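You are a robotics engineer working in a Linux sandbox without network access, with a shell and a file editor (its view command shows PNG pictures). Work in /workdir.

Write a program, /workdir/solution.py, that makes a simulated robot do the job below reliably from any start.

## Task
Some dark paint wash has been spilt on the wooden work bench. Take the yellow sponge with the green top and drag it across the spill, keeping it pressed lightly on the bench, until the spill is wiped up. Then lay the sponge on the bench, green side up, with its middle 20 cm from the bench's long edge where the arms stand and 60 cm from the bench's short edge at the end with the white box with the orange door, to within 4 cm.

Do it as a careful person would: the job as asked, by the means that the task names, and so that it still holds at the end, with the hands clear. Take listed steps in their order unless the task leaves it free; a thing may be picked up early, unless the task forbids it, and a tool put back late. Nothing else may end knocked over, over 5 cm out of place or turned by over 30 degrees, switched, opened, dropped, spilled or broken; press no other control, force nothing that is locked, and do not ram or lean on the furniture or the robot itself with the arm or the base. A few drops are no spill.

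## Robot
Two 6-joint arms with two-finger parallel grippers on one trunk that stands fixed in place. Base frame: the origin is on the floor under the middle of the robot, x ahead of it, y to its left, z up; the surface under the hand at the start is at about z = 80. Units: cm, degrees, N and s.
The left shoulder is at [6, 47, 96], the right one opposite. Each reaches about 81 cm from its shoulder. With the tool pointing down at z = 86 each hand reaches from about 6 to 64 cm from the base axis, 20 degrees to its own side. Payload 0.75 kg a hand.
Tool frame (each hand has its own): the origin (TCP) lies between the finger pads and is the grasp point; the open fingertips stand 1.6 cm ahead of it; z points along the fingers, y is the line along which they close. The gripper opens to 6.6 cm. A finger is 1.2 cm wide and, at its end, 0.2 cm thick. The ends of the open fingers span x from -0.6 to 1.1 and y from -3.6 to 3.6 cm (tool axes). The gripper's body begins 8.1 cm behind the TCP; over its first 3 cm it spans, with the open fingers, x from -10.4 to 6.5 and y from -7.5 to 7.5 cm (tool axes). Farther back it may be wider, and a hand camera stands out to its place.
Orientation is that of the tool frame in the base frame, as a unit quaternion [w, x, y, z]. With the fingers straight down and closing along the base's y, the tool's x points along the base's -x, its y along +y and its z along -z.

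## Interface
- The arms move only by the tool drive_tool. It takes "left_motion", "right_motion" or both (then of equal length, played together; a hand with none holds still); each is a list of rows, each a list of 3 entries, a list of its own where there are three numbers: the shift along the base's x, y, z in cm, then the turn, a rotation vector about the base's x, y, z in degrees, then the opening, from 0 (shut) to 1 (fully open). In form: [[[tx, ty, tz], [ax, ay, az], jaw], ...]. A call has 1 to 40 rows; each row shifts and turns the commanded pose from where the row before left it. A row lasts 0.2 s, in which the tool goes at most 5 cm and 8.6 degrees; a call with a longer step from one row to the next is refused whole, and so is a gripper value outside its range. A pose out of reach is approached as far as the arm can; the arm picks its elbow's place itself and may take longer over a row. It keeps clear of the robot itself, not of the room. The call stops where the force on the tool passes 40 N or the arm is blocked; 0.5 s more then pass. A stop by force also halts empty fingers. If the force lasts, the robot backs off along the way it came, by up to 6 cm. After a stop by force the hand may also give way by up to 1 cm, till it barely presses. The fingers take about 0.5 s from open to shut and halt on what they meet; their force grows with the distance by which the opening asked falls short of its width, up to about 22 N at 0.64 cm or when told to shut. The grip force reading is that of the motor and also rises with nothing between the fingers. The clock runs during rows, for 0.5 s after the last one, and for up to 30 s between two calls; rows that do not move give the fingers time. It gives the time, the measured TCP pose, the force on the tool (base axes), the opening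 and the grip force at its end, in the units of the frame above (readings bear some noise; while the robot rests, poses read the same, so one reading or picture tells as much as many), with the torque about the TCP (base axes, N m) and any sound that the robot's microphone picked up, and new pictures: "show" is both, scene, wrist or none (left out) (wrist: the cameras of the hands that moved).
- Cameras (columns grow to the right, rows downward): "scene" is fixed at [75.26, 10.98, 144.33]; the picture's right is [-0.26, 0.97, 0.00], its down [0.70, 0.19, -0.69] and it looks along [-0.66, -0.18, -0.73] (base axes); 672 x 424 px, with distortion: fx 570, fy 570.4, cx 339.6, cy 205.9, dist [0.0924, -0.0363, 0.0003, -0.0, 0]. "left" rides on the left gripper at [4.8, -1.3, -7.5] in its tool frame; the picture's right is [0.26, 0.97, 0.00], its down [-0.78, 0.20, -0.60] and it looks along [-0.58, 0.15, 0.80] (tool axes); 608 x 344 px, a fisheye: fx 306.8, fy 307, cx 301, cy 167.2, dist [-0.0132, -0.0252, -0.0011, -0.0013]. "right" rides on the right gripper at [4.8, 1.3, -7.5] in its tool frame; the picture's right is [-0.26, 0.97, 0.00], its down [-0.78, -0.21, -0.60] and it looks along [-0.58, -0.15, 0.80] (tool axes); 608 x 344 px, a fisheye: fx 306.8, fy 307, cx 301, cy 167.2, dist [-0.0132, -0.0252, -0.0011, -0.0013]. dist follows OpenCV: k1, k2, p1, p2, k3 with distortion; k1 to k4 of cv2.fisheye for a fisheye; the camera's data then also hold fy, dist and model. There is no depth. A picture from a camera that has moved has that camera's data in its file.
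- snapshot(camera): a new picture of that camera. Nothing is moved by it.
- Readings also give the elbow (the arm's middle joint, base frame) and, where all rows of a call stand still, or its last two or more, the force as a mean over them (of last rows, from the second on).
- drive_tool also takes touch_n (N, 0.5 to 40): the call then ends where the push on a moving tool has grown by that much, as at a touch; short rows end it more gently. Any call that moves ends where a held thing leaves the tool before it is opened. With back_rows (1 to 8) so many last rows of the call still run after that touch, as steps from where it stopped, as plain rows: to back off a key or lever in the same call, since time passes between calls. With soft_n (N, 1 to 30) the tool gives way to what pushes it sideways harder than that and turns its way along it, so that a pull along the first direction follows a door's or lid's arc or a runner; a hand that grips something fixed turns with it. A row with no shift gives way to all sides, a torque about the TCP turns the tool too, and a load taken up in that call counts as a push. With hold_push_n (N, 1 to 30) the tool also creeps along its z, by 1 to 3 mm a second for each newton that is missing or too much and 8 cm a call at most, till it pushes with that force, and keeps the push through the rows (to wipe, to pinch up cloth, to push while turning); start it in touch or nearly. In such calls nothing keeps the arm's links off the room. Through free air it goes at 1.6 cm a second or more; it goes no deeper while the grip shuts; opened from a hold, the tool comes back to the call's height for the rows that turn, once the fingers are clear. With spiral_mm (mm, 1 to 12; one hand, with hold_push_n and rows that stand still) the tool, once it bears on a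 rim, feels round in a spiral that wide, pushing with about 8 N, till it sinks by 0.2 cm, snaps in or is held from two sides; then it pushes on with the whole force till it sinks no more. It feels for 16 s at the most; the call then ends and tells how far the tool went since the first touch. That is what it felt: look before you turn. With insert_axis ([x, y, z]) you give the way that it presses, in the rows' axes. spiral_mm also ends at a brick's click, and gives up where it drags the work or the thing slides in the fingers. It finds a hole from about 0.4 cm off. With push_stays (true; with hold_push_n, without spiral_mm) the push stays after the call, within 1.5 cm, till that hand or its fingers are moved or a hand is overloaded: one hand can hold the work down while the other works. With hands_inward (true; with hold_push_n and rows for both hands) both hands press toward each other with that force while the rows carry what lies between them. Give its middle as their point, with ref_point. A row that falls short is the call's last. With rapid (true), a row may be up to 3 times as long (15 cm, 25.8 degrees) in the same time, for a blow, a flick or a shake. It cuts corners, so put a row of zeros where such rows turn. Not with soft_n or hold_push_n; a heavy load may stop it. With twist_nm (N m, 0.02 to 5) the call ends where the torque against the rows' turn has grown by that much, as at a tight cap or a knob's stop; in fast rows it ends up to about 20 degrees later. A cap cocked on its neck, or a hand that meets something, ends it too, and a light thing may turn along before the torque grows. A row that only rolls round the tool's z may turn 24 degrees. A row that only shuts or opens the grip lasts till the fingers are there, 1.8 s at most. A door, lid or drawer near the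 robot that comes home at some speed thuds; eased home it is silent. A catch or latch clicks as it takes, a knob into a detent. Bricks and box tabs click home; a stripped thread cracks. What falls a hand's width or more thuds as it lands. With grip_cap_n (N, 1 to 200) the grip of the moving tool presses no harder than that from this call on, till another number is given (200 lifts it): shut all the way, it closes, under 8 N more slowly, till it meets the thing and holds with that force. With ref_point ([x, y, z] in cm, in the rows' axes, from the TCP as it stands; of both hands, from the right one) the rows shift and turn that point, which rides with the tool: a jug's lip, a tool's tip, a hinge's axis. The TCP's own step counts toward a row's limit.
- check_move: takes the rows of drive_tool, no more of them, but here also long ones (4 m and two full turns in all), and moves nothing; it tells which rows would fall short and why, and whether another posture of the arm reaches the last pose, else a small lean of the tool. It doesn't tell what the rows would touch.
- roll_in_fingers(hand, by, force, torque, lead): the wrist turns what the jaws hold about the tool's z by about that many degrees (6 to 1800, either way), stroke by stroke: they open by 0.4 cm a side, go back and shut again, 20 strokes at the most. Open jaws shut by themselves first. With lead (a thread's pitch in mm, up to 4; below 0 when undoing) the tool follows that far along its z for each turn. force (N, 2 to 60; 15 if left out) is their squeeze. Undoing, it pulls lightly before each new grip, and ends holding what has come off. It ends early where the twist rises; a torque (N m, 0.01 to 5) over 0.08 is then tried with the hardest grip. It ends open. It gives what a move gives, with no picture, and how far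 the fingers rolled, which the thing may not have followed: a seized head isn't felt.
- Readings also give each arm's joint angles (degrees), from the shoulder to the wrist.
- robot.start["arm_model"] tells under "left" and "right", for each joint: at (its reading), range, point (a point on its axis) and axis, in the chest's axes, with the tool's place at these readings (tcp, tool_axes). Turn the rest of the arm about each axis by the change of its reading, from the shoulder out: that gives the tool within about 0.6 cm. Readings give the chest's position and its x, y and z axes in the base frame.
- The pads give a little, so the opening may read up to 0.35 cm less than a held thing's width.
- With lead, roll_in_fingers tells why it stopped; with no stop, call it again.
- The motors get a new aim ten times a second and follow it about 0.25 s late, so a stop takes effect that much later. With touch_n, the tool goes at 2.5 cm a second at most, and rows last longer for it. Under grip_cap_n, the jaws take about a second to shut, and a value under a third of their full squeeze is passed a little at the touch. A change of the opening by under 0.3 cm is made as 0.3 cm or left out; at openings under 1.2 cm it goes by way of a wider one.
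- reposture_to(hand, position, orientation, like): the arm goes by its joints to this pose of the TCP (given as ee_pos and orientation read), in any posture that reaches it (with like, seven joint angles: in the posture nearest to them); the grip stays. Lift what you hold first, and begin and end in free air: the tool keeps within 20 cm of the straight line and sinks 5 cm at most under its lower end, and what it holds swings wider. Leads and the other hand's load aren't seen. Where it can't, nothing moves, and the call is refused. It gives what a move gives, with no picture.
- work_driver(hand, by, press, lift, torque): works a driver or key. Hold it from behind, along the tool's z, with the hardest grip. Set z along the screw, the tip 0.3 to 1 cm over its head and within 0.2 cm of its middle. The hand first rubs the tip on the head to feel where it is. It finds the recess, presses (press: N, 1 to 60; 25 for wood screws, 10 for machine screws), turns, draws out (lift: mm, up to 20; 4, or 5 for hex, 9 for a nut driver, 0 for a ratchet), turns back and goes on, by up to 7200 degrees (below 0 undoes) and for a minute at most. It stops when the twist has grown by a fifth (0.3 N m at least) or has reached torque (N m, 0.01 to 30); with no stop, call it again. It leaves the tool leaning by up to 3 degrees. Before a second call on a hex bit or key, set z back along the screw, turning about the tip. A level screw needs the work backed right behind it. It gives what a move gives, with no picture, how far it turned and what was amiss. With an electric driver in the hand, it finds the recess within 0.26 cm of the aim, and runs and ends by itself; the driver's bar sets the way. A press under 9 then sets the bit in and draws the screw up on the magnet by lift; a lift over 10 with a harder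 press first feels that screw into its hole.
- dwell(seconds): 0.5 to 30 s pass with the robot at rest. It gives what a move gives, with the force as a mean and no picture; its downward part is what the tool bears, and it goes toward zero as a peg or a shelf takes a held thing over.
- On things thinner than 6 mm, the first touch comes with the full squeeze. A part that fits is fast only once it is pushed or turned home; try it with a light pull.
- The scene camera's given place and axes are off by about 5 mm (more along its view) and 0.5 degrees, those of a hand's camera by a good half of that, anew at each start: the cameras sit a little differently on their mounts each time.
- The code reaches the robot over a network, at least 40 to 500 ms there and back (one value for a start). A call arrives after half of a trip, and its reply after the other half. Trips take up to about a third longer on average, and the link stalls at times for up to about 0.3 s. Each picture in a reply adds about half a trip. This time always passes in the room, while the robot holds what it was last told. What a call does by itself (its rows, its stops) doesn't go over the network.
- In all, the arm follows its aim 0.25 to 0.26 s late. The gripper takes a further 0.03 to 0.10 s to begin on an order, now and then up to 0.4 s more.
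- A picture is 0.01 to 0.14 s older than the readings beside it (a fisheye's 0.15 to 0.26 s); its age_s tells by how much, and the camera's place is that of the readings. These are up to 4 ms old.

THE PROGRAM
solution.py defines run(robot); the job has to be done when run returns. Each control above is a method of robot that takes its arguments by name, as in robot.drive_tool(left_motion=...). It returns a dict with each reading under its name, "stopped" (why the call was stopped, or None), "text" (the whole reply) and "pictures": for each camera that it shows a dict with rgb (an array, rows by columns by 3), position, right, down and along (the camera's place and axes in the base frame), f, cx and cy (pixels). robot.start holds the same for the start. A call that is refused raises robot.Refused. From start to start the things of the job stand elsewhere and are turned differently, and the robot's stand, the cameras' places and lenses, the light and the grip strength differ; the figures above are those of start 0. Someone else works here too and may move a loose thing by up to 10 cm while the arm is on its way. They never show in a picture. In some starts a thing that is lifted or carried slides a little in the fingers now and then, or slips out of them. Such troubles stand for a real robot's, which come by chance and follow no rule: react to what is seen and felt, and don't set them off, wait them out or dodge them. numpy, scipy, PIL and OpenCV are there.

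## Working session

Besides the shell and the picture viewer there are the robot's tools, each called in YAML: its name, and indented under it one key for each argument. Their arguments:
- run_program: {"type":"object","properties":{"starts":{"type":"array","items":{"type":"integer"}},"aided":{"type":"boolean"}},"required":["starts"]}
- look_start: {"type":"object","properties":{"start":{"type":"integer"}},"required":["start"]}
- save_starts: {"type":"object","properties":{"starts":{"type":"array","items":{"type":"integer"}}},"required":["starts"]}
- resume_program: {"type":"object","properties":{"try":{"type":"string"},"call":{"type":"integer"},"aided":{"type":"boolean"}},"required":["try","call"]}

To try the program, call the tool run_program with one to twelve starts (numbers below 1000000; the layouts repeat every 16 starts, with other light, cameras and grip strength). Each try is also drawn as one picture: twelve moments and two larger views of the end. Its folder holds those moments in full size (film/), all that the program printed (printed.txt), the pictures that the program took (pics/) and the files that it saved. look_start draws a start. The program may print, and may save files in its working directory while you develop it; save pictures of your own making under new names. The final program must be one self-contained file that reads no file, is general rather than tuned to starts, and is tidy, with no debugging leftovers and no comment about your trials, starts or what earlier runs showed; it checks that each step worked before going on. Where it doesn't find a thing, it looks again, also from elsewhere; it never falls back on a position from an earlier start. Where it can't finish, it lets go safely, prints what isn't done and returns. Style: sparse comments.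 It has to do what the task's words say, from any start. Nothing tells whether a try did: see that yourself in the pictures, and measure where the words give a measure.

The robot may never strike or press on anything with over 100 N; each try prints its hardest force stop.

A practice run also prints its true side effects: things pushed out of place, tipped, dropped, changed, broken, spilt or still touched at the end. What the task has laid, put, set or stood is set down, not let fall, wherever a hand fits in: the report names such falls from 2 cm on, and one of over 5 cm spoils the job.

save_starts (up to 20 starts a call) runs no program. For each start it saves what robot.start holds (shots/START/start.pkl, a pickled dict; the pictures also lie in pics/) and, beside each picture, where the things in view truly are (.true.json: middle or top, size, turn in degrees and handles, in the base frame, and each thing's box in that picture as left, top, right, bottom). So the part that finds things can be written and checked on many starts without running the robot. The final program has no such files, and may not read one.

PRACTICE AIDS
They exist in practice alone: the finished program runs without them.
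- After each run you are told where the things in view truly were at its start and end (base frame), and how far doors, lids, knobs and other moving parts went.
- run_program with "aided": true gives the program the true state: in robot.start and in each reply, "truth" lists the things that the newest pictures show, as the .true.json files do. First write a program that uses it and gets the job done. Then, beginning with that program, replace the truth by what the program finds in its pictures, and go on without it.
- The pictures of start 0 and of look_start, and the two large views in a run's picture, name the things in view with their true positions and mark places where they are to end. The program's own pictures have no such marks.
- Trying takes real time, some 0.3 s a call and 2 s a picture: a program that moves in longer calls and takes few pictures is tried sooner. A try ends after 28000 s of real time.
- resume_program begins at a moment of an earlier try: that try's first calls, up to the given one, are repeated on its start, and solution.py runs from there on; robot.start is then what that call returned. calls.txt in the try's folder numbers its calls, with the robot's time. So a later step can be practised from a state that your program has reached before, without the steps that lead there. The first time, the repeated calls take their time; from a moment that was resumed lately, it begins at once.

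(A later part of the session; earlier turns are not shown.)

```bash
cd /workdir; cat dev/p_job.py
```

```text
class Stuck(Exception):
    """The job can't go on."""


class Job:
    def __init__(self, robot):
        self.robot, self.state = robot, robot.start
        self.left, self.right = Hand(self, "left"), Hand(self, "right")
        self.grasp, self.misses = None, []
        self.wiped, self.laid, self.wipes = False, False, 0

    @property
    def must_wipe(self):
        return not self.wiped and self.wipes < 4

    def other(self, hand):
        return self.right if hand is self.left else self.left

    def scene(self):
        return View(self.robot.snapshot(camera="scene")["pictures"]["scene"])

    def find_bench(self):
        """Measures the corner at the box's end, which is the right one as seen from the arms' side."""
        pictures = self.robot.start["pictures"]
        charts = [Chart(View(pictures["scene"])), Chart(self.right.look(pictures["right"]))]
        long_edge, short_edge = (charts[0].edge(a) or charts[1].edge(a) for a in (0, 90))
        self.left.park()
        for stand in ([24, -30, 104], [30, -50, 104], [30, -68, 104], [38, -45, 108]):
            if long_edge and short_edge:
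                break
            self.right.go(stand, attitude(0, -10), within=2, tries=2)
            chart = Chart(self.right.look())
            long_edge, short_edge = long_edge or chart.edge(0), short_edge or chart.edge(90)
        if not (long_edge and short_edge):
            raise Stuck("the bench's edges weren't found")

        # A hand's camera is true only close to its fingers, so the short edge is measured from right over it.
        near = np.array([long_edge[0][:, 0].mean() + 11, short_edge[0][:, 1].mean()])
        for x, y, height in ((-2, 2, 96), (-2, 2, 90), (0, 0, 90), (-4, 1, 90), (2, 3, 92)):
            self.right.go([*(near + [x, y]), height], attitude(0), within=1, tries=2, speed=4)
            edge = Chart(self.right.look()).edge(90)
            if edge:
                moved = edge[1] @ (edge[0].mean(0) - near) / edge[1][1]
                near[1] += moved
                if height < 95 and abs(moved) < 1.5:
                    break
        else:
            print("The short edge could be measured only roughly.")
        self.right.park()
        points, self.inward = Chart(self.scene()).edge(0) or long_edge
        self.along = heading(bearing(self.inward) + 90)
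        self.corner = near + self.inward * (self.inward @ (points.mean(0) - near))
        self.goal = self.on_bench(*GOAL)

    def on_bench(self, from_long, from_short):
        return self.corner + from_long * self.inward + from_short * self.along

    def lookouts(self):
        """Pictures of the bench: from the scene camera, then from the hands at one place after another."""
        yield self.scene()
        for hand, ys in ((self.left, (28, 14, 2)), (self.right, (-8, -22, -36))):
            for y in ys:
                hand.go([self.corner[0] + 3, y, 104], attitude(0), within=2, tries=2, speed=4)
                yield hand.look()
            hand.park()
            yield self.scene()

    def find_spill(self):
        zone = ((GRID - self.corner) @ self.inward > 2) & ((GRID - self.corner) @ self.along > 3)
        spill, whole = next((found for found in (Chart(v).spill(zone) for v in self.lookouts()) if found[0] is not None),
                            (None, False))
        if spill is None:
            raise Stuck("the spill wasn't found")
        if not whole:
            self.left.park()
            closer = Chart(self.right.look_at(GRID[spill].mean(0))).spill(grow(spill, 10))[0]
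            spill = spill if closer is None else spill | closer
        self.spill = spill
        self.left.park()
        self.right.park()

    def find_sponge(self):
        seen = next(filter(None, map(find_sponge, self.lookouts())), None)
        if seen is None:
            raise Stuck("the sponge wasn't found lying green side up")
        return Sighting([*seen.xy, seen.yaw, 0, 0, 0])

    def strokes(self, hand):
        """The sponge's heading and its path: to and fro across the arm's direction, over every lane twice."""
        points = GRID[self.spill]
        yaw = hand.outward(points.mean(0))
        out, side = heading(yaw), heading(yaw + 90 * hand.sign)
        radii, spans = points @ out, points @ side
        spare = max(0, np.ptp(radii) / 2 + 1.8 - SPONGE_HALF[0])
        lanes = (radii.min() + radii.max()) / 2 + np.linspace(-spare, spare, 1 + int(np.ceil(spare / 3)))
        path = []
        for k, lane in enumerate([*lanes, *lanes]):
            near = spans[np.abs(radii - lane) < SPONGE_HALF[0] + 1]
            path += [lane * out + span * side for span in (near.min() - 3, near.max() + 1.5)[::-1 if k % 2 else 1]]
        return yaw, path

    def plan(self, seen):
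        """The grasp that gets the most done with the arm most at ease, whether it wipes, and whether it lays."""
        options = []
        for hand in (self.left, self.right):
            yaw, path = self.strokes(hand)
            # The arm holds its height best going outward; the middle of the free strip is the safest way to nudge.
            good_nudge = heading(hand.outward(seen.xy)) + [0.04 * (self.corner[0] + 15 - seen.xy[0]), 0]
            for lean, low in product((0, 10, 15, 20, 25, 30, 35), (1, -1)):
                grasp = Grasp(hand, seen, lean, low)
                taking = max(hand.stretch(*grasp.pose(*stage)) for stage in ((0, -2, -2), (0, -3, 8), (14, -4, 1)))
                wiping = max(grasp.stretch(xy, yaw) for xy in path)
                laying = grasp.stretch(self.goal, hand.outward(self.goal))
                wipes = self.must_wipe and wiping < MOST_STRETCH
                lays = (wipes or not self.must_wipe) and laying < MOST_STRETCH
                cost = max(EASY_STRETCH, taking, wiping if wipes else 0, laying if lays else 0)
                cost += lean / 20 + 3 * (lean > 30) + 10 * (grasp.nudge @ good_nudge < 0) - 6 * wipes - 6 * lays
                cost += sum(1 + 2 * (abs(miss.lean - lean) < 8) for miss in self.misses if miss.hand is hand)
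                if taking < MOST_STRETCH:
                    options.append((cost, grasp, bool(wipes), bool(lays)))
        if not options:
            raise Stuck("the sponge is out of reach")
        return min(options, key=lambda option: option[0])[1:]

    def between_hands(self):
        """A dry place that both hands reach well."""
        places = [self.on_bench(9, d) for d in range(10, 100, 2)]
        places = [p for p in places if self.wiped or np.linalg.norm(GRID[self.spill] - p, axis=1).min() > 8]
        return min(places, key=lambda p: max(np.linalg.norm(p - hand.shoulder[:2]) for hand in (self.left, self.right)))

    def wipe(self, grasp):
        yaw, path = self.strokes(grasp.hand)
        grasp.carry(path[0], yaw)
        grasp.set_down()
        if grasp.hand.pos[2] > grasp.rest + 2:
            raise Lost
        for xy in path[1:]:
            grasp.drag(xy)
        self.wipes += 1
        grasp.rest = grasp.hand.pos[2]
        aside = GRID[self.spill].mean(0) + [0, 18 * grasp.hand.sign]
        grasp.carry(aside, grasp.hand.outward(aside))

    def inspect(self, hand):
        """Looks for paint that is left, with the scene camera and with the free hand."""
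        charts = [Chart(self.scene()), Chart(hand.look_at(GRID[self.spill].mean(0)))]
        hand.park()
        clean, left = zip(*(chart.remains(grow(self.spill, 3.5)) for chart in charts))
        self.wiped = np.any(clean, 0)[self.spill].mean() > 0.95 and not np.any(left)
        self.spill = self.spill | grow(np.any(left, 0), 1.0)

    def release(self):
        grasp, self.grasp = self.grasp, None
        if grasp is None:
            return
        if grasp.hand.gap > 1:
            grasp.set_down()
            grasp.let_go()
        else:
            grasp.hand.rise_to(HOVER_Z)
            grasp.hand.grip(1.0)

    def use(self, grasp, wipes, lays):
        """Takes the sponge that the fingers hover over, and gets as far as this one hold allows."""
        if not grasp.straddle():
            self.misses.append(grasp)
            grasp.let_go()
            return
        self.grasp = grasp
        try:
            grasp.shut()
            if wipes:
                self.wipe(grasp)
                self.inspect(self.other(grasp.hand))
            place = self.goal if lays and not self.must_wipe else self.between_hands()
            grasp.carry(place, grasp.hand.outward(place))
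        except Lost:
            if grasp.holds():
                self.misses.append(grasp)
        self.release()

    def look_again(self, grasp, before):
        """After a broken-off approach: finds the sponge anew, and notes the grasp as a miss unless it was moved."""
        hand = grasp.hand
        hand.rise_to(HOVER_Z)
        seen = find_sponge(hand.look())
        if seen is None:
            hand.park()
            seen = self.find_sponge()
        if np.linalg.norm(seen.xy - before.xy) < 2:
            self.misses.append(grasp)
        return seen

    def work(self):
        self.find_bench()
        self.find_spill()
        seen = self.find_sponge()
        for _ in range(16):
            grasp, wipes, lays = self.plan(seen)
            hand = grasp.hand
            self.other(hand).park()
            if grasp.approach():
                self.use(grasp, wipes, lays)
                hand.park()
                seen = self.find_sponge()
            else:
                seen = self.look_again(grasp, seen)
            self.laid = not self.must_wipe and np.linalg.norm(seen.xy - self.goal) < 3
            if self.laid:
                return
        raise Stuck("the tries are used up")


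def run(robot):
    job = Job(robot)
    try:
        job.work()
    except (Stuck, robot.Refused) as trouble:
        print(f"Stopped: {trouble}.")
        job.release()
    job.left.park()
    job.right.park()
    print("The spill is wiped up." if job.wiped else "Not done: the spill isn't wiped up.")
    print("The sponge lies at its place." if job.laid else "Not done: the sponge isn't laid at its place.")
```

```bash
cd /workdir; cat dev/p_grasp.py; cat dev/p_hand.py
```

```text
class Lost(Exception):
    """The sponge is no longer held as it was."""


def pressing(newtons):
    return {"hold_push_n": newtons, "insert_axis": [0, 0, -1]}


class Grasp:
    """One hand's hold on the sponge, across its width.

    The jaws open barely wider than the sponge. So the hand comes in rolled, lays its lower finger against one side,
    and rolls level while it nudges the sponge, which brings the other finger down just past the far side.
    """

    APPROACH = ((0, -3.3, 8), (14, -4.4, 3), (14, -4.2, 1))
    HOOK = ((14, -3.2, -0.8), (13, -2.6, -0.9), (9, -2.3, -1.0), (5, -2.0, -1.1), (1, -1.8, -1.2))
    DEPTH = 1.9

    def __init__(self, hand, seen, lean, low):
        self.hand, self.seen, self.lean, self.low = hand, seen, lean, low
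        outward = hand.outward(seen.xy)
        self.yaw = outward + wrap(seen.yaw - outward, 180)
        self.tilt, self.ahead, self.rest = Rot.identity(), 0.7, SPONGE_TOP
        self.tilts = []

    @property
    def nudge(self):
        return self.low * heading(self.yaw - 90)

    def pose(self, roll, across, height):
        """The pose with the lower fingertip that far across from the sponge's middle and that high over its top.

        From high up the hand comes in along its fingers, which keeps the sponge in its camera's view.
        """
        rot = attitude(self.yaw, self.lean, -self.low * roll)
        back = max(height - 1, 0) * np.tan(np.radians(self.lean))
        xy = self.seen.xy + across * self.nudge - back * heading(self.yaw)
        toe = np.append(xy, SPONGE_TOP + height - self.seen.rise)
        return toe - rot.apply(TOE * [1, self.low, 1]), self.seen.tilt.inv() * rot

    def toes(self):
        """Across and height, as in pose, of the lower and of the other fingertip."""
        tips = self.hand.pos + (self.seen.tilt * self.hand.rot).apply([TOE * [1, s * self.low, 1] for s in (1, -1)])
        return (tips[:, :2] - self.seen.xy) @ self.nudge, tips[:, 2] + self.seen.rise - SPONGE_TOP

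    def follow(self, shift, tilt=None):
        """Looks again; true if the sponge still lies about as before."""
        before, now = self.seen, find_sponge(self.hand.look(), 4.0 if tilt is None else 8.0)
        if now is None or (tilt and np.degrees((now.tilt * before.tilt.inv()).magnitude()) > tilt):
            return False
        self.tilts.append(now.tilt.as_rotvec())
        now.tilt = Rot.from_rotvec(np.median(self.tilts, 0))
        turn = wrap(now.yaw - self.yaw, 180)
        self.seen, self.yaw = now, self.yaw + turn
        return np.linalg.norm(now.xy - before.xy) < shift and abs(turn) < 12

    def approach(self):
        for stage in self.APPROACH:
            high = stage[2] > 5
            if self.hand.go(*self.pose(*stage), within=0.5 if stage[2] > 2 else 0.25, tries=2, speed=3 if high else 2):
                return False
            if not self.follow(3.5 if high else 1.5):
                return False
        return True

    def straddle(self):
        hand = self.hand
        for _ in range(4):
            if hand.go(*self.pose(14, -4.0, -0.8), within=0, tries=1, speed=0.6) or not self.follow(1.0, tilt=5):
                return False
            if self.toes()[1][0] < -0.45:
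                break
        else:
            return False
        for roll, across, height in self.HOOK:
            # Upward corrections would pile up in the sticking joints and then throw the finger over the sponge.
            height = min(height, self.toes()[1][0] + 0.15)
            if hand.go(*self.pose(roll, across, height), within=0, tries=1, speed=0.3):
                return False
        for _ in range(5):
            if not self.follow(3.0, tilt=5):
                return False
            across, height = self.toes()
            if across[0] > -3.0 or across[1] < 3.0 or height.mean() > -0.25:
                return False
            if height.mean() < 0.3 - self.DEPTH:
                return True
            if hand.go(*self.pose(0, -3.2, max(height.mean() - 0.8, -self.DEPTH)), within=0, tries=1, speed=0.4):
                return False
        return False

    def shut(self):
        hand, seen = self.hand, self.seen
        spin = Rot.from_euler("z", hand.outward(hand.pos), degrees=True)
        self.tilt = spin.inv() * seen.tilt * spin
        self.ahead = (seen.xy - hand.pos[:2]) @ heading(self.yaw)
        self.lean = np.degrees(np.arcsin((seen.tilt * hand.rot).apply([0, 0, 1])[:2] @ heading(self.yaw)))
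        self.rest = hand.pos[2]
        hand.grip(0.0)
        self.check()
        if green_mask(hand.look().rgb).mean() < 0.04:
            raise Lost

    def holds(self):
        return 2.3 < self.hand.gap < 4.6

    def pose_at(self, xy, yaw):
        """The pose in which the held sponge lies flat there. The hand's tilt error turns with the arm."""
        spin = Rot.from_euler("z", self.hand.outward(xy), degrees=True)
        return xy - self.ahead * heading(yaw), spin * self.tilt.inv() * spin.inv() * attitude(yaw, self.lean)

    def stretch(self, xy, yaw):
        pos, rot = self.pose_at(xy, yaw)
        return self.hand.stretch(np.append(pos, SPONGE_TOP + 2), rot)

    def check(self, stopped=None):
        if not (stopped or self.holds()):
            self.hand.grip(0.0)
        if stopped or not self.holds():
            raise Lost

    def carry(self, xy, yaw):
        hand = self.hand
        if hand.pos[2] < self.rest + 0.9:
            hand.rise_to(self.rest + 1.2, speed=1)
            # Lifting leaves the command well above the hand, which would float up to it on the way.
            self.check(hand.shift((0, 0, -0.8)))
        pos, rot = self.pose_at(xy, yaw)
        if np.linalg.norm(pos - hand.pos[:2]) > 8 and abs(yaw - self.yaw) > 20:
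            self.check(hand.go(0.65 * hand.pos[:2] + 0.35 * pos, tries=1, speed=2))
        self.check(hand.go([*pos, min(hand.pos[2], self.rest + 1.5)], rot, within=0.7, speed=2))
        self.yaw = yaw

    def set_down(self):
        """Lowers the sponge until it bears on the bench; if the joints stick above that, it pushes a little harder."""
        hand = self.hand
        for push in (3, 3, 5, 7, 7):
            z = hand.pos[2]
            if hand.shift(rows=10, **pressing(push)):
                break
            if z - hand.pos[2] < 0.3 and (hand.pos[2] < self.rest + 0.5 or push > 5):
                break

    def drag(self, xy):
        pos = self.pose_at(xy, self.yaw)[0]
        speed = 1.5 if np.linalg.norm(pos - self.hand.pos[:2]) > 8 else 0.6
        self.check(self.hand.go(pos, within=0.8, tries=2, speed=speed, **pressing(2)))

    def draw_up(self):
        """Lifts the open fingers in steps. Tells whether the sponge was left lying, and whether it came along."""
        hand = self.hand
        rest, before = hand.pos[2], green_mask(hand.look().rgb)
        for height in (1.2, 2.6):
            hand.rise_to(rest + height, speed=0.6)
            view = hand.look()
            seen, green = find_sponge(view, 8.0), green_mask(view.rgb)
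            if seen is None or seen.rise < -0.7 - 0.3 * height:
                self.rest = rest - 1
                return False, (green & before).sum() > 0.85 * (green | before).sum()
        return True, False

    def let_go(self):
        """A sponge that jams between the open fingers is gripped anew and set down with the hand rolled otherwise."""
        hand = self.hand
        for roll in (0, 4, -4, 0):
            hand.shift((0, 0, 1.0), speed=1)
            hand.grip(1.0)
            lying, jammed = self.draw_up()
            if lying:
                break
            if jammed:
                hand.grip(0.0)
                hand.go(hand.pos, attitude(self.yaw, self.lean, roll), within=0, tries=1)
            self.set_down()
        else:
            hand.rise_to(hand.pos[2] + 1.5, speed=0.6)
            hand.grip(1.0)
        hand.rise_to(HOVER_Z, speed=1)


DOWN = Rot.from_matrix(np.diag([-1.0, 1.0, -1.0]))
WRIST = np.array([0.0, 0.0, -20.0])
ARM_LENGTH = 60.6
EASY_STRETCH, MOST_STRETCH = 54.0, 58.3


def attitude(yaw, lean=0.0, roll=0.0):
    """Tool orientation: fingers down, tipped forward along the heading yaw by lean."""
    return Rot.from_euler("ZXY", [yaw, roll, -lean], degrees=True) * DOWN


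class Hand:
    def __init__(self, rig, side):
        self.rig, self.side = rig, side
        self.sign = 1 if side == "left" else -1
        self.shoulder = np.array(rig.state["arm_model"][side]["point"][1]) + rig.state["chest position"]
        self.jaw = 1.0
        self.mounts = []

    def read(self, name):
        return np.array(self.rig.state[f"{self.side}_{name}"], float)

    @property
    def pos(self):
        return self.read("ee_pos")

    @property
    def rot(self):
        return Rot.from_quat(np.roll(self.read("orientation"), -1))

    @property
    def gap(self):
        return float(self.read("finger_gap"))

    def outward(self, xy):
        return bearing(np.array(xy[:2]) - self.shoulder[:2])

    def stretch(self, pos, rot):
        """Distance from shoulder to wrist in that pose; infinite if the arm would be folded up or its wrist straight."""
        span = pos + rot.apply(WRIST) - self.shoulder
        length = np.linalg.norm(span)
        slope = np.arcsin(span[2] / length) - np.arccos(min(length / ARM_LENGTH, 1))
        forearm = np.append(heading(bearing(span)) * np.cos(slope), np.sin(slope))
        return length if length > 20 and forearm @ rot.apply([0, 0, 1]) < np.cos(np.radians(12)) else np.inf

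    def shift(self, shift=(0, 0, 0), turn=(0, 0, 0), speed=3.0, rows=1, **options):
        """Returns why the move was stopped, if it was."""
        count = int(np.ceil(max(rows, np.linalg.norm(shift) / speed, np.linalg.norm(turn) / 7.0)))
        row = [(np.array(shift, float) / count).tolist(), (np.array(turn, float) / count).tolist(), self.jaw]
        for left in range(count, 0, -40):
            self.rig.state = self.rig.robot.drive_tool(**{f"{self.side}_motion": [row] * min(left, 40)}, **options)
            if self.rig.state["stopped"]:
                return self.rig.state["stopped"]
        return None

    def go(self, pos, rot=None, within=0.5, tries=3, speed=3.0, **options):
        """The joints lag and stick, so what the readings say is missing gets added on. The height may be left out."""
        for _ in range(tries):
            shift = np.append(pos, self.pos[len(pos):]) - self.pos
            turn = np.zeros(3) if rot is None else (rot * self.rot.inv()).as_rotvec(degrees=True)
            if np.linalg.norm(shift) < within and np.linalg.norm(turn) < 1 + 3 * within:
                break
            stopped = self.shift(shift, turn, speed, **options)
            if stopped:
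                return stopped
        return None

    def rise_to(self, z, speed=2.0):
        for _ in range(5):
            if self.pos[2] > z - 0.3 or self.shift((0, 0, z + 0.3 - self.pos[2]), speed=speed):
                break

    def grip(self, jaw):
        self.jaw = jaw
        self.shift(rows=6)

    def park(self):
        if self.pos[2] < HOVER_Z:
            self.rise_to(HOVER_Z)
        self.go([29, 38 * self.sign, 100], attitude(0), within=3, tries=2, speed=4)

    def look(self, picture=None):
        picture = picture or self.rig.robot.snapshot(camera=self.side)["pictures"][self.side]
        view = View(picture, (self.pos, self.rot, self.gap))
        if self.gap > 6.55 and len(self.mounts) < 7:
            mount = find_mount_error(view, self.pos, self.rot)
            if mount is not None:
                self.mounts.append(mount)
        if self.mounts:
            view.pos += self.rot.apply(np.median(self.mounts, 0))
        return view

    def look_at(self, xy):
        """A picture from above with that place between the fingers."""
        yaw, distance = self.outward(xy), np.linalg.norm(xy - self.shoulder[:2])
        stand = xy - max(8, distance - 52) * heading(yaw) + 2 * self.sign * heading(yaw - 90)
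        self.go([*stand, 99], attitude(yaw), within=1.5, tries=2, speed=4)
        return self.look()
```

```bash
cd /workdir; cat dev/p_cam.py dev/p_sponge.py dev/p_bench.py
```

```text
from itertools import product

import cv2
import numpy as np
from scipy import ndimage
from scipy.optimize import least_squares
from scipy.spatial.transform import Rotation as Rot

BENCH_Z = 80.0
SPONGE_HALF = np.array([4.71, 3.21])
SPONGE_HEIGHT = 3.2
SPONGE_TOP = BENCH_Z + SPONGE_HEIGHT
PAD_THICKNESS = 0.66
PAD_CORNER = 0.8
TIP = np.array([0.8, 3.35, 1.6])
TOE = np.array([0.6, 3.33, 1.6])
GOAL = (20.0, 60.0)
HOVER_Z = 92.0


def heading(deg):
    return np.array([np.cos(np.radians(deg)), np.sin(np.radians(deg))])


def bearing(v):
    return float(np.degrees(np.arctan2(v[1], v[0])))


def wrap(deg, period=360.0):
    return (deg + period / 2) % period - period / 2


class View:
    """A picture with its camera model."""

    def __init__(self, picture, hand=None):
        self.rgb = picture["rgb"]
        self.hand = hand
        self.pos = np.array(picture["position"], float)
        u, _, vt = np.linalg.svd(np.array([picture[k] for k in ("right", "down", "along")], float))
        self.axes = u @ vt
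        self.focal = np.array([picture["f"], picture.get("fy", picture["f"])], float)
        self.centre = np.array([picture["cx"], picture["cy"]], float)
        k = np.array(picture.get("dist", [0.0] * 5), float)
        self.angles = np.linspace(0, 1.3, 400)
        if picture.get("model") == "fisheye":
            t = self.angles
            self.radii = t * (1 + k[0] * t**2 + k[1] * t**4 + k[2] * t**6 + k[3] * t**8)
        else:
            self.angles *= 0.65
            t = np.tan(self.angles)
            self.radii = t * (1 + k[0] * t**2 + k[1] * t**4 + k[4] * t**6)
        self.radii = np.maximum.accumulate(self.radii)

    def project(self, points):
        q = (np.asarray(points, float) - self.pos) @ self.axes.T
        r = np.hypot(q[..., 0], q[..., 1]) + 1e-9
        radius = np.interp(np.arctan2(r, q[..., 2]), self.angles, self.radii, right=10.0)
        return q[..., :2] * (radius / r)[..., None] * self.focal + self.centre

    def rays(self, pixels):
        q = (np.asarray(pixels, float) - self.centre) / self.focal
        r = np.hypot(q[..., 0], q[..., 1]) + 1e-9
        angle = np.interp(r, self.radii, self.angles)
        local = np.concatenate([q * (np.sin(angle) / r)[..., None], np.cos(angle)[..., None]], -1)
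        return local @ self.axes

    def on_plane(self, pixels, z):
        return cut(self.pos, self.rays(pixels), z)


def cut(origin, rays, z):
    """Where rays meet the level z; rays that never do end far away."""
    return origin[:2] + rays[..., :2] * ((z - origin[2]) / np.minimum(rays[..., 2], -1e-3))[..., None]


def box_distance(points, half, corner=0.0):
    q = np.abs(points) - half + corner
    return np.linalg.norm(np.maximum(q, 0), axis=-1) + np.minimum(q.max(-1), 0) - corner


def blurred(rgb):
    """The red, green and blue planes, with less grain."""
    return cv2.GaussianBlur(rgb.astype(np.float32), (0, 0), 1.0).transpose(2, 0, 1)


def green_mask(rgb):
    """What is clearly green, with the shaded or glaring parts that adjoin it."""
    r, g, b = blurred(rgb)
    clear = (g - r > 0.09 * g + 3) & (g - b > 0.06 * g + 2)
    shaded = (g - r > 0.02 * g + 0.5) & (g - b > 0.06 * g + 1)
    glaring = (g - r > 0.1 * g + 3) & (g - b > -0.02 * g)
    dull = (g > 0.93 * r) & (g - b > 0.1 * g) & (b > 0.6 * g)
    faint = (shaded | glaring | dull) & (r < 0.8 * np.percentile(r, 95))
    clear, faint = (ndimage.binary_opening(mask, np.ones((3, 3))) for mask in (clear, faint))
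    return ndimage.binary_fill_holes(ndimage.binary_dilation(clear, iterations=30, mask=faint))


def sample(image, pixels):
    return ndimage.map_coordinates(image, [pixels[..., 1], pixels[..., 0]], float, order=1, mode="nearest")


def in_picture(view, pixels, margin=2):
    size = np.array(view.rgb.shape[1::-1])
    return ((pixels > margin) & (pixels < size - 1 - margin)).all(-1)


def find_mount_error(view, tcp, rot):
    """Shift of a hand camera (tool axes) that puts the open fingertips where they are seen."""
    grey = np.log(blurred(view.rgb)[1] + 20)
    step = 0.02
    xs, ys = np.arange(-1.4, 2.4, step), np.arange(1.8, 5.8, step)
    run = np.arange(4, 38)
    tips = []
    for sign in (-1, 1):
        x, y = np.meshgrid(xs, sign * ys, indexing="ij")
        local = np.stack([x, y, np.full_like(x, TIP[2])], -1)
        patch = ndimage.gaussian_filter(sample(grey, view.project(tcp + local @ rot.as_matrix().T)), 1.5)
        up, out = np.gradient(patch)
        inner = np.sort([np.roll(-out, i, 0) for i in run], 0)[:24].mean(0)
        upper = np.sort([np.roll(up, (round(0.25 * i), -i), (0, 1)) for i in run], 0)[:24].mean(0)
        score = (np.maximum(inner, 0) * np.maximum(upper, 0))[40:, :-40]
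        i, j = np.unravel_index(score.argmax(), score.shape)
        if score[i, j] < 0.02**2:
            return None
        tips.append(local[i + 40, j])
    scale = 2 * TIP[1] / (tips[1][1] - tips[0][1])
    if abs(scale - 1) > 0.12 or abs(tips[1][0] - tips[0][0]) > 0.2:
        return None
    camera = rot.inv().apply(view.pos - tcp)
    return TIP * [1, 0, 1] - scale * (np.mean(tips, 0) - camera) - camera


def behind_fingers(view, pixels):
    """Which pixels of a hand camera lie on or next to its fingers."""
    if view.hand is None:
        return np.zeros(pixels.shape[:-1], bool)
    tcp, rot, gap = view.hand
    origin = rot.inv().apply(view.pos - tcp)
    rays = view.rays(pixels) @ rot.as_matrix()
    p = origin + rays * ((TIP[2] - origin[2]) / np.maximum(rays[..., 2:], 1e-3))
    x, out = p[..., 0] - TIP[0], np.abs(p[..., 1]) - gap / 2
    slope = np.where(p[..., 1] * origin[1] > 0, 0.3, 0.55)
    return (x < 0.25 - 0.17 * np.maximum(out, 0)) & (out > -0.2 + slope * np.maximum(-x - 1.2, 0))


def pad_outline(view, mask, warm):
    """Points on the free rim of the green pad, and the outward directions there."""
    contours, _ = cv2.findContours(mask.astype(np.uint8), cv2.RETR_EXTERNAL, cv2.CHAIN_APPROX_NONE)
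    rim = np.vstack([ndimage.gaussian_filter1d(c[:, 0].astype(float), 3, axis=0, mode="wrap") for c in contours])
    tangent = np.roll(rim, -1, 0) - np.roll(rim, 1, 0)
    normal = tangent[:, ::-1] * [-1, 1] / (np.linalg.norm(tangent, axis=1, keepdims=True) + 1e-9)
    keep = slice(None, None, max(1, len(rim) // 140))
    rim, normal = rim[keep], normal[keep]
    steps = np.arange(-3, 8.1, 0.5)
    red = blurred(view.rgb)[0]
    profile = sample(red, rim[:, None] + steps[:, None] * normal[:, None])
    rise = profile[:, 2:] - profile[:, :-2]
    points = rim + normal * steps[1:-1][rise.argmax(1)][:, None]
    outside, inside = sample(red, points + 2.5 * normal), sample(red, points - 2.5 * normal)
    free = (outside > 1.3 * inside + 15) & (outside > 70) & (sample(warm, points + 2.5 * normal) > 0.5)
    free &= in_picture(view, points) & in_picture(view, rim) & ~behind_fingers(view, points)
    return points[free], normal[free]


class Sighting:
    """The sponge as one camera sees it. For a hand camera, rise and tilt tell how the hand truly stands."""

    def __init__(self, params):
        self.xy, self.yaw, self.rise = np.array(params[:2]), float(params[2]), float(params[3])
        self.tilt = Rot.from_rotvec([params[4], params[5], 0], degrees=True)


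def find_sponge(view, tilt_sd=4.0):
    green = green_mask(view.rgb)
    labels, count = ndimage.label(green)
    blobs = []
    for k, box in enumerate(ndimage.find_objects(labels), 1):
        rows, cols = np.nonzero(labels[box] == k)
        if len(rows) < 60:
            continue
        flat = view.on_plane(np.stack([cols + box[1].start, rows + box[0].start], -1), SPONGE_TOP)
        centre, area = flat.mean(0), cv2.contourArea(cv2.convexHull(flat.astype(np.float32)))
        if 10 < centre[0] < 70 and abs(centre[1]) < 65 and area < 150:
            blobs.append((area, k, centre))
    if not blobs or max(blobs)[0] < 12:
        return None
    centre = max(blobs)[2]
    mask = np.isin(labels, [k for _, k, c in blobs if np.linalg.norm(c - centre) < 6])
    r, g, b = blurred(view.rgb)
    wood = (r > 140) & ((r > 1.1 * g) | (r > 0.85 * np.percentile(r, 95))) & ~green
    points, normal = pad_outline(view, mask, (r > 0.93 * g) | (b < 0.65 * g) | wood)
    if len(points) < 25:
        return None
    rays = view.rays(points)
    per_pixel = np.linalg.norm(view.on_plane(points + normal, SPONGE_TOP) - view.on_plane(points, SPONGE_TOP), axis=1)
    sigma = np.hypot(per_pixel, 0.04)
    pivot = view.pos if view.hand is None else view.hand[0]
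    prior = np.array([0.2, 0.3, 0.3] if view.hand is None else [1.0, tilt_sd, tilt_sd])

    def rig(p):
        tilt = Rot.from_rotvec([p[4], p[5], 0], degrees=True).as_matrix()
        return pivot + tilt @ (view.pos - pivot) + [0, 0, p[3]], tilt

    def axes(p):
        return np.array([heading(p[2]), heading(p[2] + 90)])

    def on_pad(p):
        origin, tilt = rig(p)
        return np.array([(cut(origin, rays @ tilt.T, SPONGE_TOP - d) - p[:2]) @ axes(p).T for d in (0.1, PAD_THICKNESS)])

    def errors(p):
        return box_distance(on_pad(p), SPONGE_HALF, PAD_CORNER).min(0) / sigma

    def residuals(p):
        e = errors(p)
        return np.concatenate([np.sign(e) * np.sqrt(2 * np.log1p(e**2 / 2)), 2 * p[3:] / prior])

    grid = np.stack(np.meshgrid(np.linspace(-1, 1, 12), np.linspace(-1, 1, 8)), -1).reshape(-1, 2) * (SPONGE_HALF - 0.7)

    def misfit(p):
        origin, tilt = rig(p)
        top = np.column_stack([p[:2] + grid @ axes(p), np.full(len(grid), SPONGE_TOP)])
        pixels = view.project(view.pos + (top - origin) @ tilt)
        bare = in_picture(view, pixels) & (sample(wood, pixels) > 0.5)
        return bare.mean() * 2 + (np.abs(errors(p)) > 2.5).mean()

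    flat = view.on_plane(points, SPONGE_TOP)
    seeds = []
    for yaw in np.arange(0, 180, 7.5):
        frame = axes([0, 0, yaw])
        local = flat @ frame.T
        low, high = np.percentile(local, 3, 0) + SPONGE_HALF, np.percentile(local, 97, 0) - SPONGE_HALF
        for a in (low[0], high[0]):
            for b in (low[1], high[1]):
                seeds.append(np.array([*(np.array([a, b]) @ frame), yaw, 0, 0, 0]))
    seeds.sort(key=lambda p: np.minimum(np.abs(errors(p)) * sigma, 1.0).mean() + misfit(p) * 0.2)
    fits = [least_squares(residuals, p, x_scale=[1, 1, 10, 1, 5, 5], max_nfev=40) for p in seeds[:4]]
    best = min(fits, key=lambda f: f.cost / len(points) + misfit(f.x))
    straight = np.abs(on_pad(best.x)[0][np.abs(errors(best.x)) < 2]) < SPONGE_HALF - 1.2 * PAD_CORNER
    if misfit(best.x) > 0.35 or straight.sum(0).min() < 5:
        return None
    return Sighting(best.x)


CELL = 0.25
GRID = np.stack(np.meshgrid(np.arange(8, 66, CELL), np.arange(-85, 45, CELL), indexing="ij"), -1)


def grow(mask, radius):
    disc = cv2.getStructuringElement(cv2.MORPH_ELLIPSE, (2 * round(radius / CELL) + 1,) * 2)
    return cv2.dilate(mask.astype(np.uint8), disc) > 0


def shrink(mask, radius):
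    return ~grow(~mask, radius)


def patches(mask, least):
    labels, _ = ndimage.label(mask)
    areas = np.bincount(labels.ravel()) * CELL**2
    return [labels == k for k in np.argsort(-areas) if k and areas[k] >= least]


class Chart:
    """A picture laid out flat on the bench top."""

    def __init__(self, view):
        pixels = view.project(np.dstack([GRID, np.full(GRID.shape[:2], BENCH_Z)]))
        self.seen = in_picture(view, pixels) & ~behind_fingers(view, pixels)
        if view.hand is not None:
            self.seen &= np.linalg.norm((pixels - view.centre) / view.focal, axis=-1) < 0.92
        smooth = cv2.GaussianBlur(view.rgb.astype(np.float32), (0, 0), 0.8)
        rgb = cv2.remap(smooth, pixels.astype(np.float32), None, cv2.INTER_LINEAR) * self.seen[..., None]
        colour = np.median(rgb[rgb[..., 0] >= np.percentile(rgb[self.seen][:, 0], 85)], 0)
        self.light = rgb[..., 0] / colour[0]
        # Shade on the wood is darker but redder, so it hardly shows in twice red less blue.
        tone = np.array([2, 0, -1])
        self.wood = (patches(grow(shrink(rgb @ tone > 0.7 * colour @ tone, 0.5), 0.5), 0) or [~self.seen])[0]

        lit = (self.wood & (rgb[..., 2] > 0.85 * colour[2])).astype(np.float32)
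        weight = cv2.GaussianBlur(lit, (0, 0), 6 / CELL)[..., None]
        plain = (cv2.GaussianBlur(rgb * lit[..., None], (0, 0), 6 / CELL) + 0.01 * colour) / (weight + 0.01)
        if colour[1] > 228:
            plain[..., 0] = (plain * [1, 1.12, 1.27]).max(-1)
        self.ratio = rgb / (plain + 1)
        r, g, b = self.ratio.transpose(2, 0, 1)
        self.bare = self.seen & ~grow(self.seen & ((r < 0.42) | (g > 1.35 * r)), 0.75)
        self.paint = self.bare & (g < 0.86) & (self.ratio @ tone < 0.88)

    def edge(self, inward):
        """Points on the bench's straight edge that has the wood toward the heading inward, and its normal."""
        def at(chart, depth):
            return np.roll(chart, np.round(-depth / CELL * heading(inward)).astype(int), (0, 1))

        step = at(self.light, CELL) - at(self.light, -CELL)
        rise = np.minimum(at(self.light, 0.75), at(self.light, 2.0)) - at(self.light, -0.75)
        crest = (step >= at(step, CELL)) & (step > at(step, -CELL)) & (step > 0.3 * rise) & (rise > 0.15)
        rim = GRID[crest & at(self.wood, 1.0) & shrink(self.seen, 1.0)]
        top = GRID[self.wood & shrink(self.light > 0.85, 1.0)][::5]
        if len(top) == 0:
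            return None
        best = rim[:0]
        for normal in map(heading, inward + np.arange(-10, 10.1, 0.5)):
            offsets = rim @ normal - np.percentile(top @ normal, 0.05)
            best = max([best] + [rim[np.abs(offsets - d) < 0.3] for d in np.arange(-6, 0, CELL)], key=len)
        if len(best) * CELL < 6:
            return None
        normal = np.linalg.svd(best - best.mean(0), full_matrices=False)[2][1]
        normal *= np.sign(normal @ heading(inward))
        return (best, normal) if abs(wrap(bearing(normal) - inward)) < 12 else None

    def spill(self, zone):
        """The largest even, dark patch that lies free on the wood, and whether all of it is in view."""
        for patch in patches(ndimage.binary_fill_holes(shrink(grow(self.paint & zone, 0.25), 0.25)), 18):
            core, ring = shrink(patch, 0.5), grow(patch, 1.5) & ~grow(patch, 0.5)
            free = (self.wood & ring).sum() > max(0.85 * (self.bare & ring).sum(), 0.4 * ring.sum())
            if not free or core.sum() < 0.4 * patch.sum():
                continue
            r, g, b = np.median(self.ratio[core], 0)
            even = np.std(self.ratio[core][:, 0]) < 0.1
            sharp = g < 0.85 * np.median(self.ratio[self.wood & ring][:, 1])
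            if 0.45 < r < 0.8 and 0.65 < b / r < 1.1 and even and sharp:
                return patch, self.bare[ring].mean() > 0.97
        return None, False

    def remains(self, zone):
        """Where the wood is seen to be clean, and where paint is left. Patches that adjoin the robot tell neither."""
        left = np.zeros_like(zone)
        for patch in patches(self.paint & zone, 0.3):
            if self.bare[grow(patch, 0.25)].all():
                left |= patch
        return self.bare & ~self.paint, left
```

```bash
cd /workdir; cat dev/dbg.py; wc runs/021_start49/trace.txt; cut -c1-200 runs/021_start49/trace.txt | head -70
```

```text
import pickle, traceback, builtins
_T=[]
def print(*a):
    _T.append(' '.join(map(str,a)))
    if _T[-1][:3] in ('The','Not','Sto','Tra'): builtins.print(*a)
np.set_printoptions(precision=2,suppress=True,linewidth=220)
def angles(rot):
    yaw, roll, pitch = (rot * DOWN.inv()).as_euler("ZXY", degrees=True)
    return np.array([yaw, -pitch, roll])
class Spy:
    def __init__(s,robot): s.r=robot; s.start=robot.start; s.Refused=robot.Refused; s.log=[('start',{},robot.start)]; s.truth=None; s.n=0; s.see(robot.start)
    def see(s,r):
        s.truth=None
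        for t in r.get('truth') or []:
            if t['name']=='sponge': s.truth=t
    def __getattr__(s,name):
        f=getattr(s.r,name)
        def g(**kw):
            r=f(**kw); s.n+=1; s.log.append((name,kw,r)); s.see(r)
            if name=='drive_tool':
                for k in ('left','right'):
                    if k+'_motion' in kw:
                        m=kw[k+'_motion']
                        print(f"    #{s.n} {r['time_s']:.0f}s {k[0]}{'P' if 'hold_push_n' in kw else ' '} d",np.sum([x[0] for x in m],0),'p',np.array(r[k+'_ee_pos']),angles(Rot.from_quat(np.roll(r[k+'_orientation'],-1))).round(1),'F',r[k+'_force'],'g',r[k+'_finger_gap'],r[k+'_gripper_force'],(r['stopped'] and 'STOP '+r['stopped']) or '')
            return r
        return g
    def save(s): pickle.dump(s.log,open('log.pkl','wb')); open('trace.txt','w').write('\n'.join(_T))
    def tr(s): return s.truth and (s.truth['centre'],s.truth['yaw'],s.truth['tilt'])
SPY=[None]
def _wrap(cls,name,after=None):
    f=getattr(cls,name)
    def g(self,*a,**k):
        print(f'> {name} at #{SPY[0].n}')
        r=f(self,*a,**k)
        print(f'< {name}',after(self,r) if after else r)
        return r
    setattr(cls,name,g)
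_fs=find_sponge
def find_sponge(view,*a):
    s=_fs(view,*a)
    print(f'  #{SPY[0].n} see','scene' if view.hand is None else 'hand',s and (np.round(s.xy,2).tolist(),round(s.yaw,1),round(s.rise,2),s.tilt.as_rotvec(degrees=True)[:2].round(1).tolist()),'truth',SPY[0].tr())
    return s
_fo=Grasp.follow
def _follow(self,*a,**k):
    r=_fo(self,*a,**k); print('  follow',r,'toes',*self.toes(),'dyaw %.1f'%wrap(self.yaw-angles(self.seen.tilt*self.hand.rot)[0],180)); return r
Grasp.follow=_follow
_edge=Chart.edge
def _e(self,a):
    r=_edge(self,a); print('  edge',a,r and (r[0].mean(0),round(bearing(r[1]),1),len(r[0])*CELL)); return r
Chart.edge=_e
_wrap(Job,'find_bench',lambda s,r:(s.corner,s.goal))
_wrap(Job,'find_spill',lambda s,r:(GRID[s.spill].mean(0),s.spill.sum()*CELL**2))
_wrap(Job,'plan',lambda s,r:(r[0].hand.side,'lean',r[0].lean,'low',r[0].low,'yaw',round(r[0].yaw),r[1:]))
_wrap(Job,'inspect',lambda s,r:(s.wiped,s.spill.sum()*CELL**2))
for n in ('wipe','release'): _wrap(Job,n)
for n in ('approach','straddle','let_go'): _wrap(Grasp,n)
_wrap(Grasp,'shut',lambda s,r:(r,'ahead %.2f lean %.1f rest %.2f'%(s.ahead,s.lean,s.rest)))
_run=run
def run(robot):
    _T.clear(); SPY[0]=robot=Spy(robot)
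    try: _run(robot)
    except Exception: traceback.print_exc(); print(traceback.format_exc())
    finally: robot.save()
  561  9190 48618 runs/021_start49/trace.txt
> find_bench at #0
  edge 0 (array([ 19.5, -14.5]), -0.5, 59.75)
  edge 90 (array([ 35.5, -44.5]), 90.0, 32.25)
    #1 2s l  d [-5.64 14.47 -5.64] p [ 29.06  37.87 100.12] [ 0.1 -0.8  0.1] F [12.5, -5.9, 3.7] g 6.59 0.1 
    #2 4s r  d [ -6.02 -34.58  -5.21] p [ 28.45 -42.24  96.64] [ 0.1 -0.8  0.6] F [10.8, 2.9, 2.1] g 6.59 0.1 
  edge 90 (array([ 45.38, -44.88]), 92.4, 41.0)
    #4 5s r  d [ 0.05 -1.25 -6.64] p [ 28.43 -43.63  90.69] [-0.1  1.4  0.8] F [0.4, 0.7, 6.3] g 6.59 0.1 
  edge 90 (array([ 45.62, -44.11]), 92.7, 40.5)
    #6 6s r  d [0.   0.   1.61] p [ 28.03 -43.74  91.2 ] [-0.  -0.3  0.6] F [1.0, 1.4, -9.8] g 6.59 0.0 
    #7 7s r  d [0.  0.  1.1] p [ 28.1  -43.74  92.28] [-0.  -0.3  0.6] F [1.3, 3.1, -9.0] g 6.59 0.2 
    #8 8s r  d [0.9  5.74 7.72] p [ 29.27 -38.26 100.01] [-0.2  0.3 -0.2] F [-0.9, -1.5, -7.0] g 6.59 0.1 
  edge 0 (array([ 19.51, -14.5 ]), -0.6, 59.75)
< find_bench (array([ 19.22, -44.71]), array([39.8 , 15.09]))
> find_spill at #9
< find_spill (array([37.54, -1.67]), np.float64(54.75))
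  #11 see scene ([42.82, 13.77], 67.1, 0.0, [-0.0, -0.1]) truth ([44.0, 13.4, 81.6], -113.0, 0)
> plan at #11
< plan ('left', 'lean', 20, 'low', -1, 'yaw', -113, (True, True))
> approach at #11
    #12 12s l  d [ 14.9  -21.92  -7.1 ] p [43.72 16.56 92.94] [-112.8   21.1   -1.4] F [-16.8, 10.1, -2.6] g 6.59 0.1 
  #13 see hand ([43.69, 13.14], 60.9, 0.23, [-0.1, 3.6]) truth ([44.0, 13.4, 81.6], -113.0, 0)
  follow True toes [-5.07  1.53] [8.54 8.  ] dyaw -6.2
    #14 14s l  d [-1.07 -2.03 -4.51] p [42.69 14.41 87.01] [-120.1   18.    15. ] F [16.9, -10.6, -3.6] g 6.59 0.2 
    #15 15s l  d [-0.04  0.12  1.42] p [42.62 14.43 88.35] [-120.    18.    17.3] F [15.6, -10.7, -2.2] g 6.59 0.1 
  #16 see hand ([43.77, 13.35], 61.4, -0.16, [-0.9, 3.8]) truth ([44.0, 13.4, 81.6], -113.0, 0)
  follow True toes [-4.33  2.12] [2.51 4.15] dyaw 0.7
    #17 16s l  d [-0.07 -0.43 -1.52] p [42.61 13.88 88.13] [-119.3   17.9   18.8] F [7.1, -4.6, 3.0] g 6.59 0.0 
    #18 16s l  d [-0.06  0.12 -1.3 ] p [42.5  14.01 87.3 ] [-119.4   17.5   17.8] F [-7.9, 6.5, 2.2] g 6.59 0.1 
  #19 see hand ([43.78, 13.39], 61.3, 0.23, [-1.5, 3.1]) truth ([44.0, 13.4, 81.6], -113.0, 0)
  follow True toes [-4.19  2.24] [1.82 3.55] dyaw -0.0
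< approach True
> straddle at #19
    #20 18s l  d [ 0.24 -0.06 -2.67] p [42.5  14.02 84.5 ] [-119.2   17.6   16.1] F [-10.3, 7.2, 3.8] g 6.59 0.1 
  #21 see hand ([43.73, 13.31], 61.7, 0.22, [-1.3, 3.8]) truth ([44.0, 13.4, 81.6], -113.0, 0)
  follow True toes [-4.27  2.21] [-0.91  0.63] dyaw 0.1
    #22 20s l  d [ 0.89 -0.55  0.14] p [43.33 13.59 84.48] [-119.3   17.3   16.7] F [-14.4, 11.0, 1.1] g 6.59 0.0 
    #23 21s l  d [ 0.63 -0.42  0.01] p [44.06 13.17 84.47] [-119.    17.    15.8] F [-15.4, 11.1, 1.5] g 6.59 0.1 
    #24 22s l  d [ 0.3  -0.22 -0.28] p [44.25 12.79 84.25] [-118.8   17.3   12. ] F [-16.0, 10.8, 1.6] g 6.59 0.0 
    #25 23s l  d [ 0.51 -0.05 -0.38] p [44.7  12.71 83.82] [-118.5   17.3    7.9] F [-16.1, 11.2, 0.7] g 6.59 0.1 
    #26 24s l  d [ 0.35 -0.13 -0.28] p [45.1  12.64 83.49] [-118.4   17.1    3.6] F [-18.2, 11.5, 1.8] g 6.59 0.1 
  #27 see hand ([45.19, 12.81], 61.0, 0.3, [-0.8, 2.9]) truth ([45.3, 12.8, 81.6], -113.0, 0)
  follow True toes [-3.3   3.35] [-1.17 -1.07] dyaw -0.7
    #28 25s l  d [ 0.2   0.09 -0.78] p [45.36 12.78 82.75] [-119.1   17.4    2.8] F [-18.1, 10.6, 1.3] g 6.59 0.1 
  #29 see hand ([45.27, 12.77], 61.2, 0.2, [-0.3, 3.3]) truth ([45.4, 12.8, 81.6], -113.0, 0)
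  follow True toes [-3.25  3.41] [-1.97 -1.95] dyaw 0.2
< straddle True
> shut at #29
    #30 28s l  d [0. 0. 0.] p [45.44 12.73 82.77] [-119.1   17.4    2.3] F [-17.7, 10.3, 3.0] g 2.86 31.2 
< shut (None, 'ahead 0.06 lean 19.8 rest 82.75')
> wipe at #31
    #32 29s l  d [0.   0.   1.48] p [45.14 12.85 82.97] [-119.3   17.3    1.2] F [-9.7, 6.9, -3.6] g 2.86 31.2 
    #33 30s l  d [0.   0.   1.28] p [44.96 12.99 83.26] [-119.2   17.3    0.1] F [-2.7, 1.5, -8.5] g 2.86 31.1 
    #34 30s l  d [0.   0.   0.99] p [44.97 12.97 84.13] [-119.3   17.3   -0.1] F [-1.7, 1.4, -9.5] g 2.86 31.3 
    #35 31s l  d [ 0.   0.  -0.8] p [45.16 12.89 84.19] [-119.    17.3    0.5] F [2.6, -1.7, -4.3] g 2.86 31.3 
    #36 33s l  d [-5.26 -5.92  0.  ] p [40.24  7.09 83.74] [-119.2   17.     0.4] F [18.5, -15.9, -4.8] g 2.86 31.3 
    #37 35s l  d [-10.1  -11.11   0.  ] p [30.33 -4.03 85.55] [-56.8  21.9   5.6] F [-6.9, 19.0, 0.1] g 2.86 31.2 
    #38 36s l  d [-0.19  0.01 -1.81] p [30.11 -4.46 84.11] [-56.6  22.7   2.7] F [1.9, -5.9, 6.8] g 2.86 31.4 
    #39 38s lP d [0. 0. 0.] p [30.14 -4.51 84.09] [-56.8  23.    2.6] F [-0.1, -1.6, 8.5] g 2.86 31.4 
    #40 41s lP d [0. 0. 0.] p [30.15 -4.51 84.08] [-56.8  23.    2.6] F [0.5, -0.6, 6.9] g 2.86 31.0 
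    #41 44s lP d [0. 0. 0.] p [30.18 -4.54 84.05] [-56.7  23.3   2.6] F [-0.3, -1.5, 10.0] g 2.86 31.5 
    #42 46s lP d [0. 0. 0.] p [30.2  -4.58 83.95] [-56.7  23.6   2.5] F [0.6, -0.6, 11.7] g 2.86 31.6 
    #43 49s lP d [10.79  7.59  0.  ] p [40.23  2.45 83.83] [-57.3  23.    2.4] F [1.4, -9.0, 7.1] g 2.86 31.7 
    #44 49s lP d [0.76 0.56 0.  ] p [41.51  3.45 83.81] [-56.7  23.1   2.5] F [-3.1, 1.4, 5.3] g 2.86 31.4 
    #45 52s lP d [ 1.8  -4.02  0.  ] p [43.66  0.04 83.74] [-56.5  22.9   2.7] F [-14.8, 19.2, 6.3] g 2.86 31.3 
    #46 54s lP d [-11.2   -7.64   0.  ] p [32.98 -7.38 83.56] [-56.1  23.2   3. ] F [-7.7, 22.9, 4.6] g 2.86 31.4 
    #47 56s lP d [-2.84  3.36  0.  ] p [30.23 -4.88 83.55] [-56.7  23.9   3. ] F [11.6, -20.5, 7.4] g 2.86 31.3 
    #48 57s lP d [-0.09  0.86  0.  ] p [29.83 -4.21 83.56] [-57.   24.    2.8] F [9.3, -21.8, 6.7] g 2.86 31.4 
    #49 60s lP d [11.16  7.22  0.  ] p [39.78  2.9  83.49] [-57.3  23.2   2.3] F [-8.6, 4.4, 3.8] g 2.88 31.7 
    #50 60s lP d [1.21 0.11 0.  ] p [41.23  3.42 83.5 ] [-57.   23.    2.6] F [-15.1, 14.1, 4.8] g 2.86 31.2 
    #51 62s lP d [ 2.08 -3.99  0.  ] p [43.98 -0.02 83.43] [-56.5  22.8   2.7] F [-13.6, 19.8, 6.5] g 2.86 30.7 
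```

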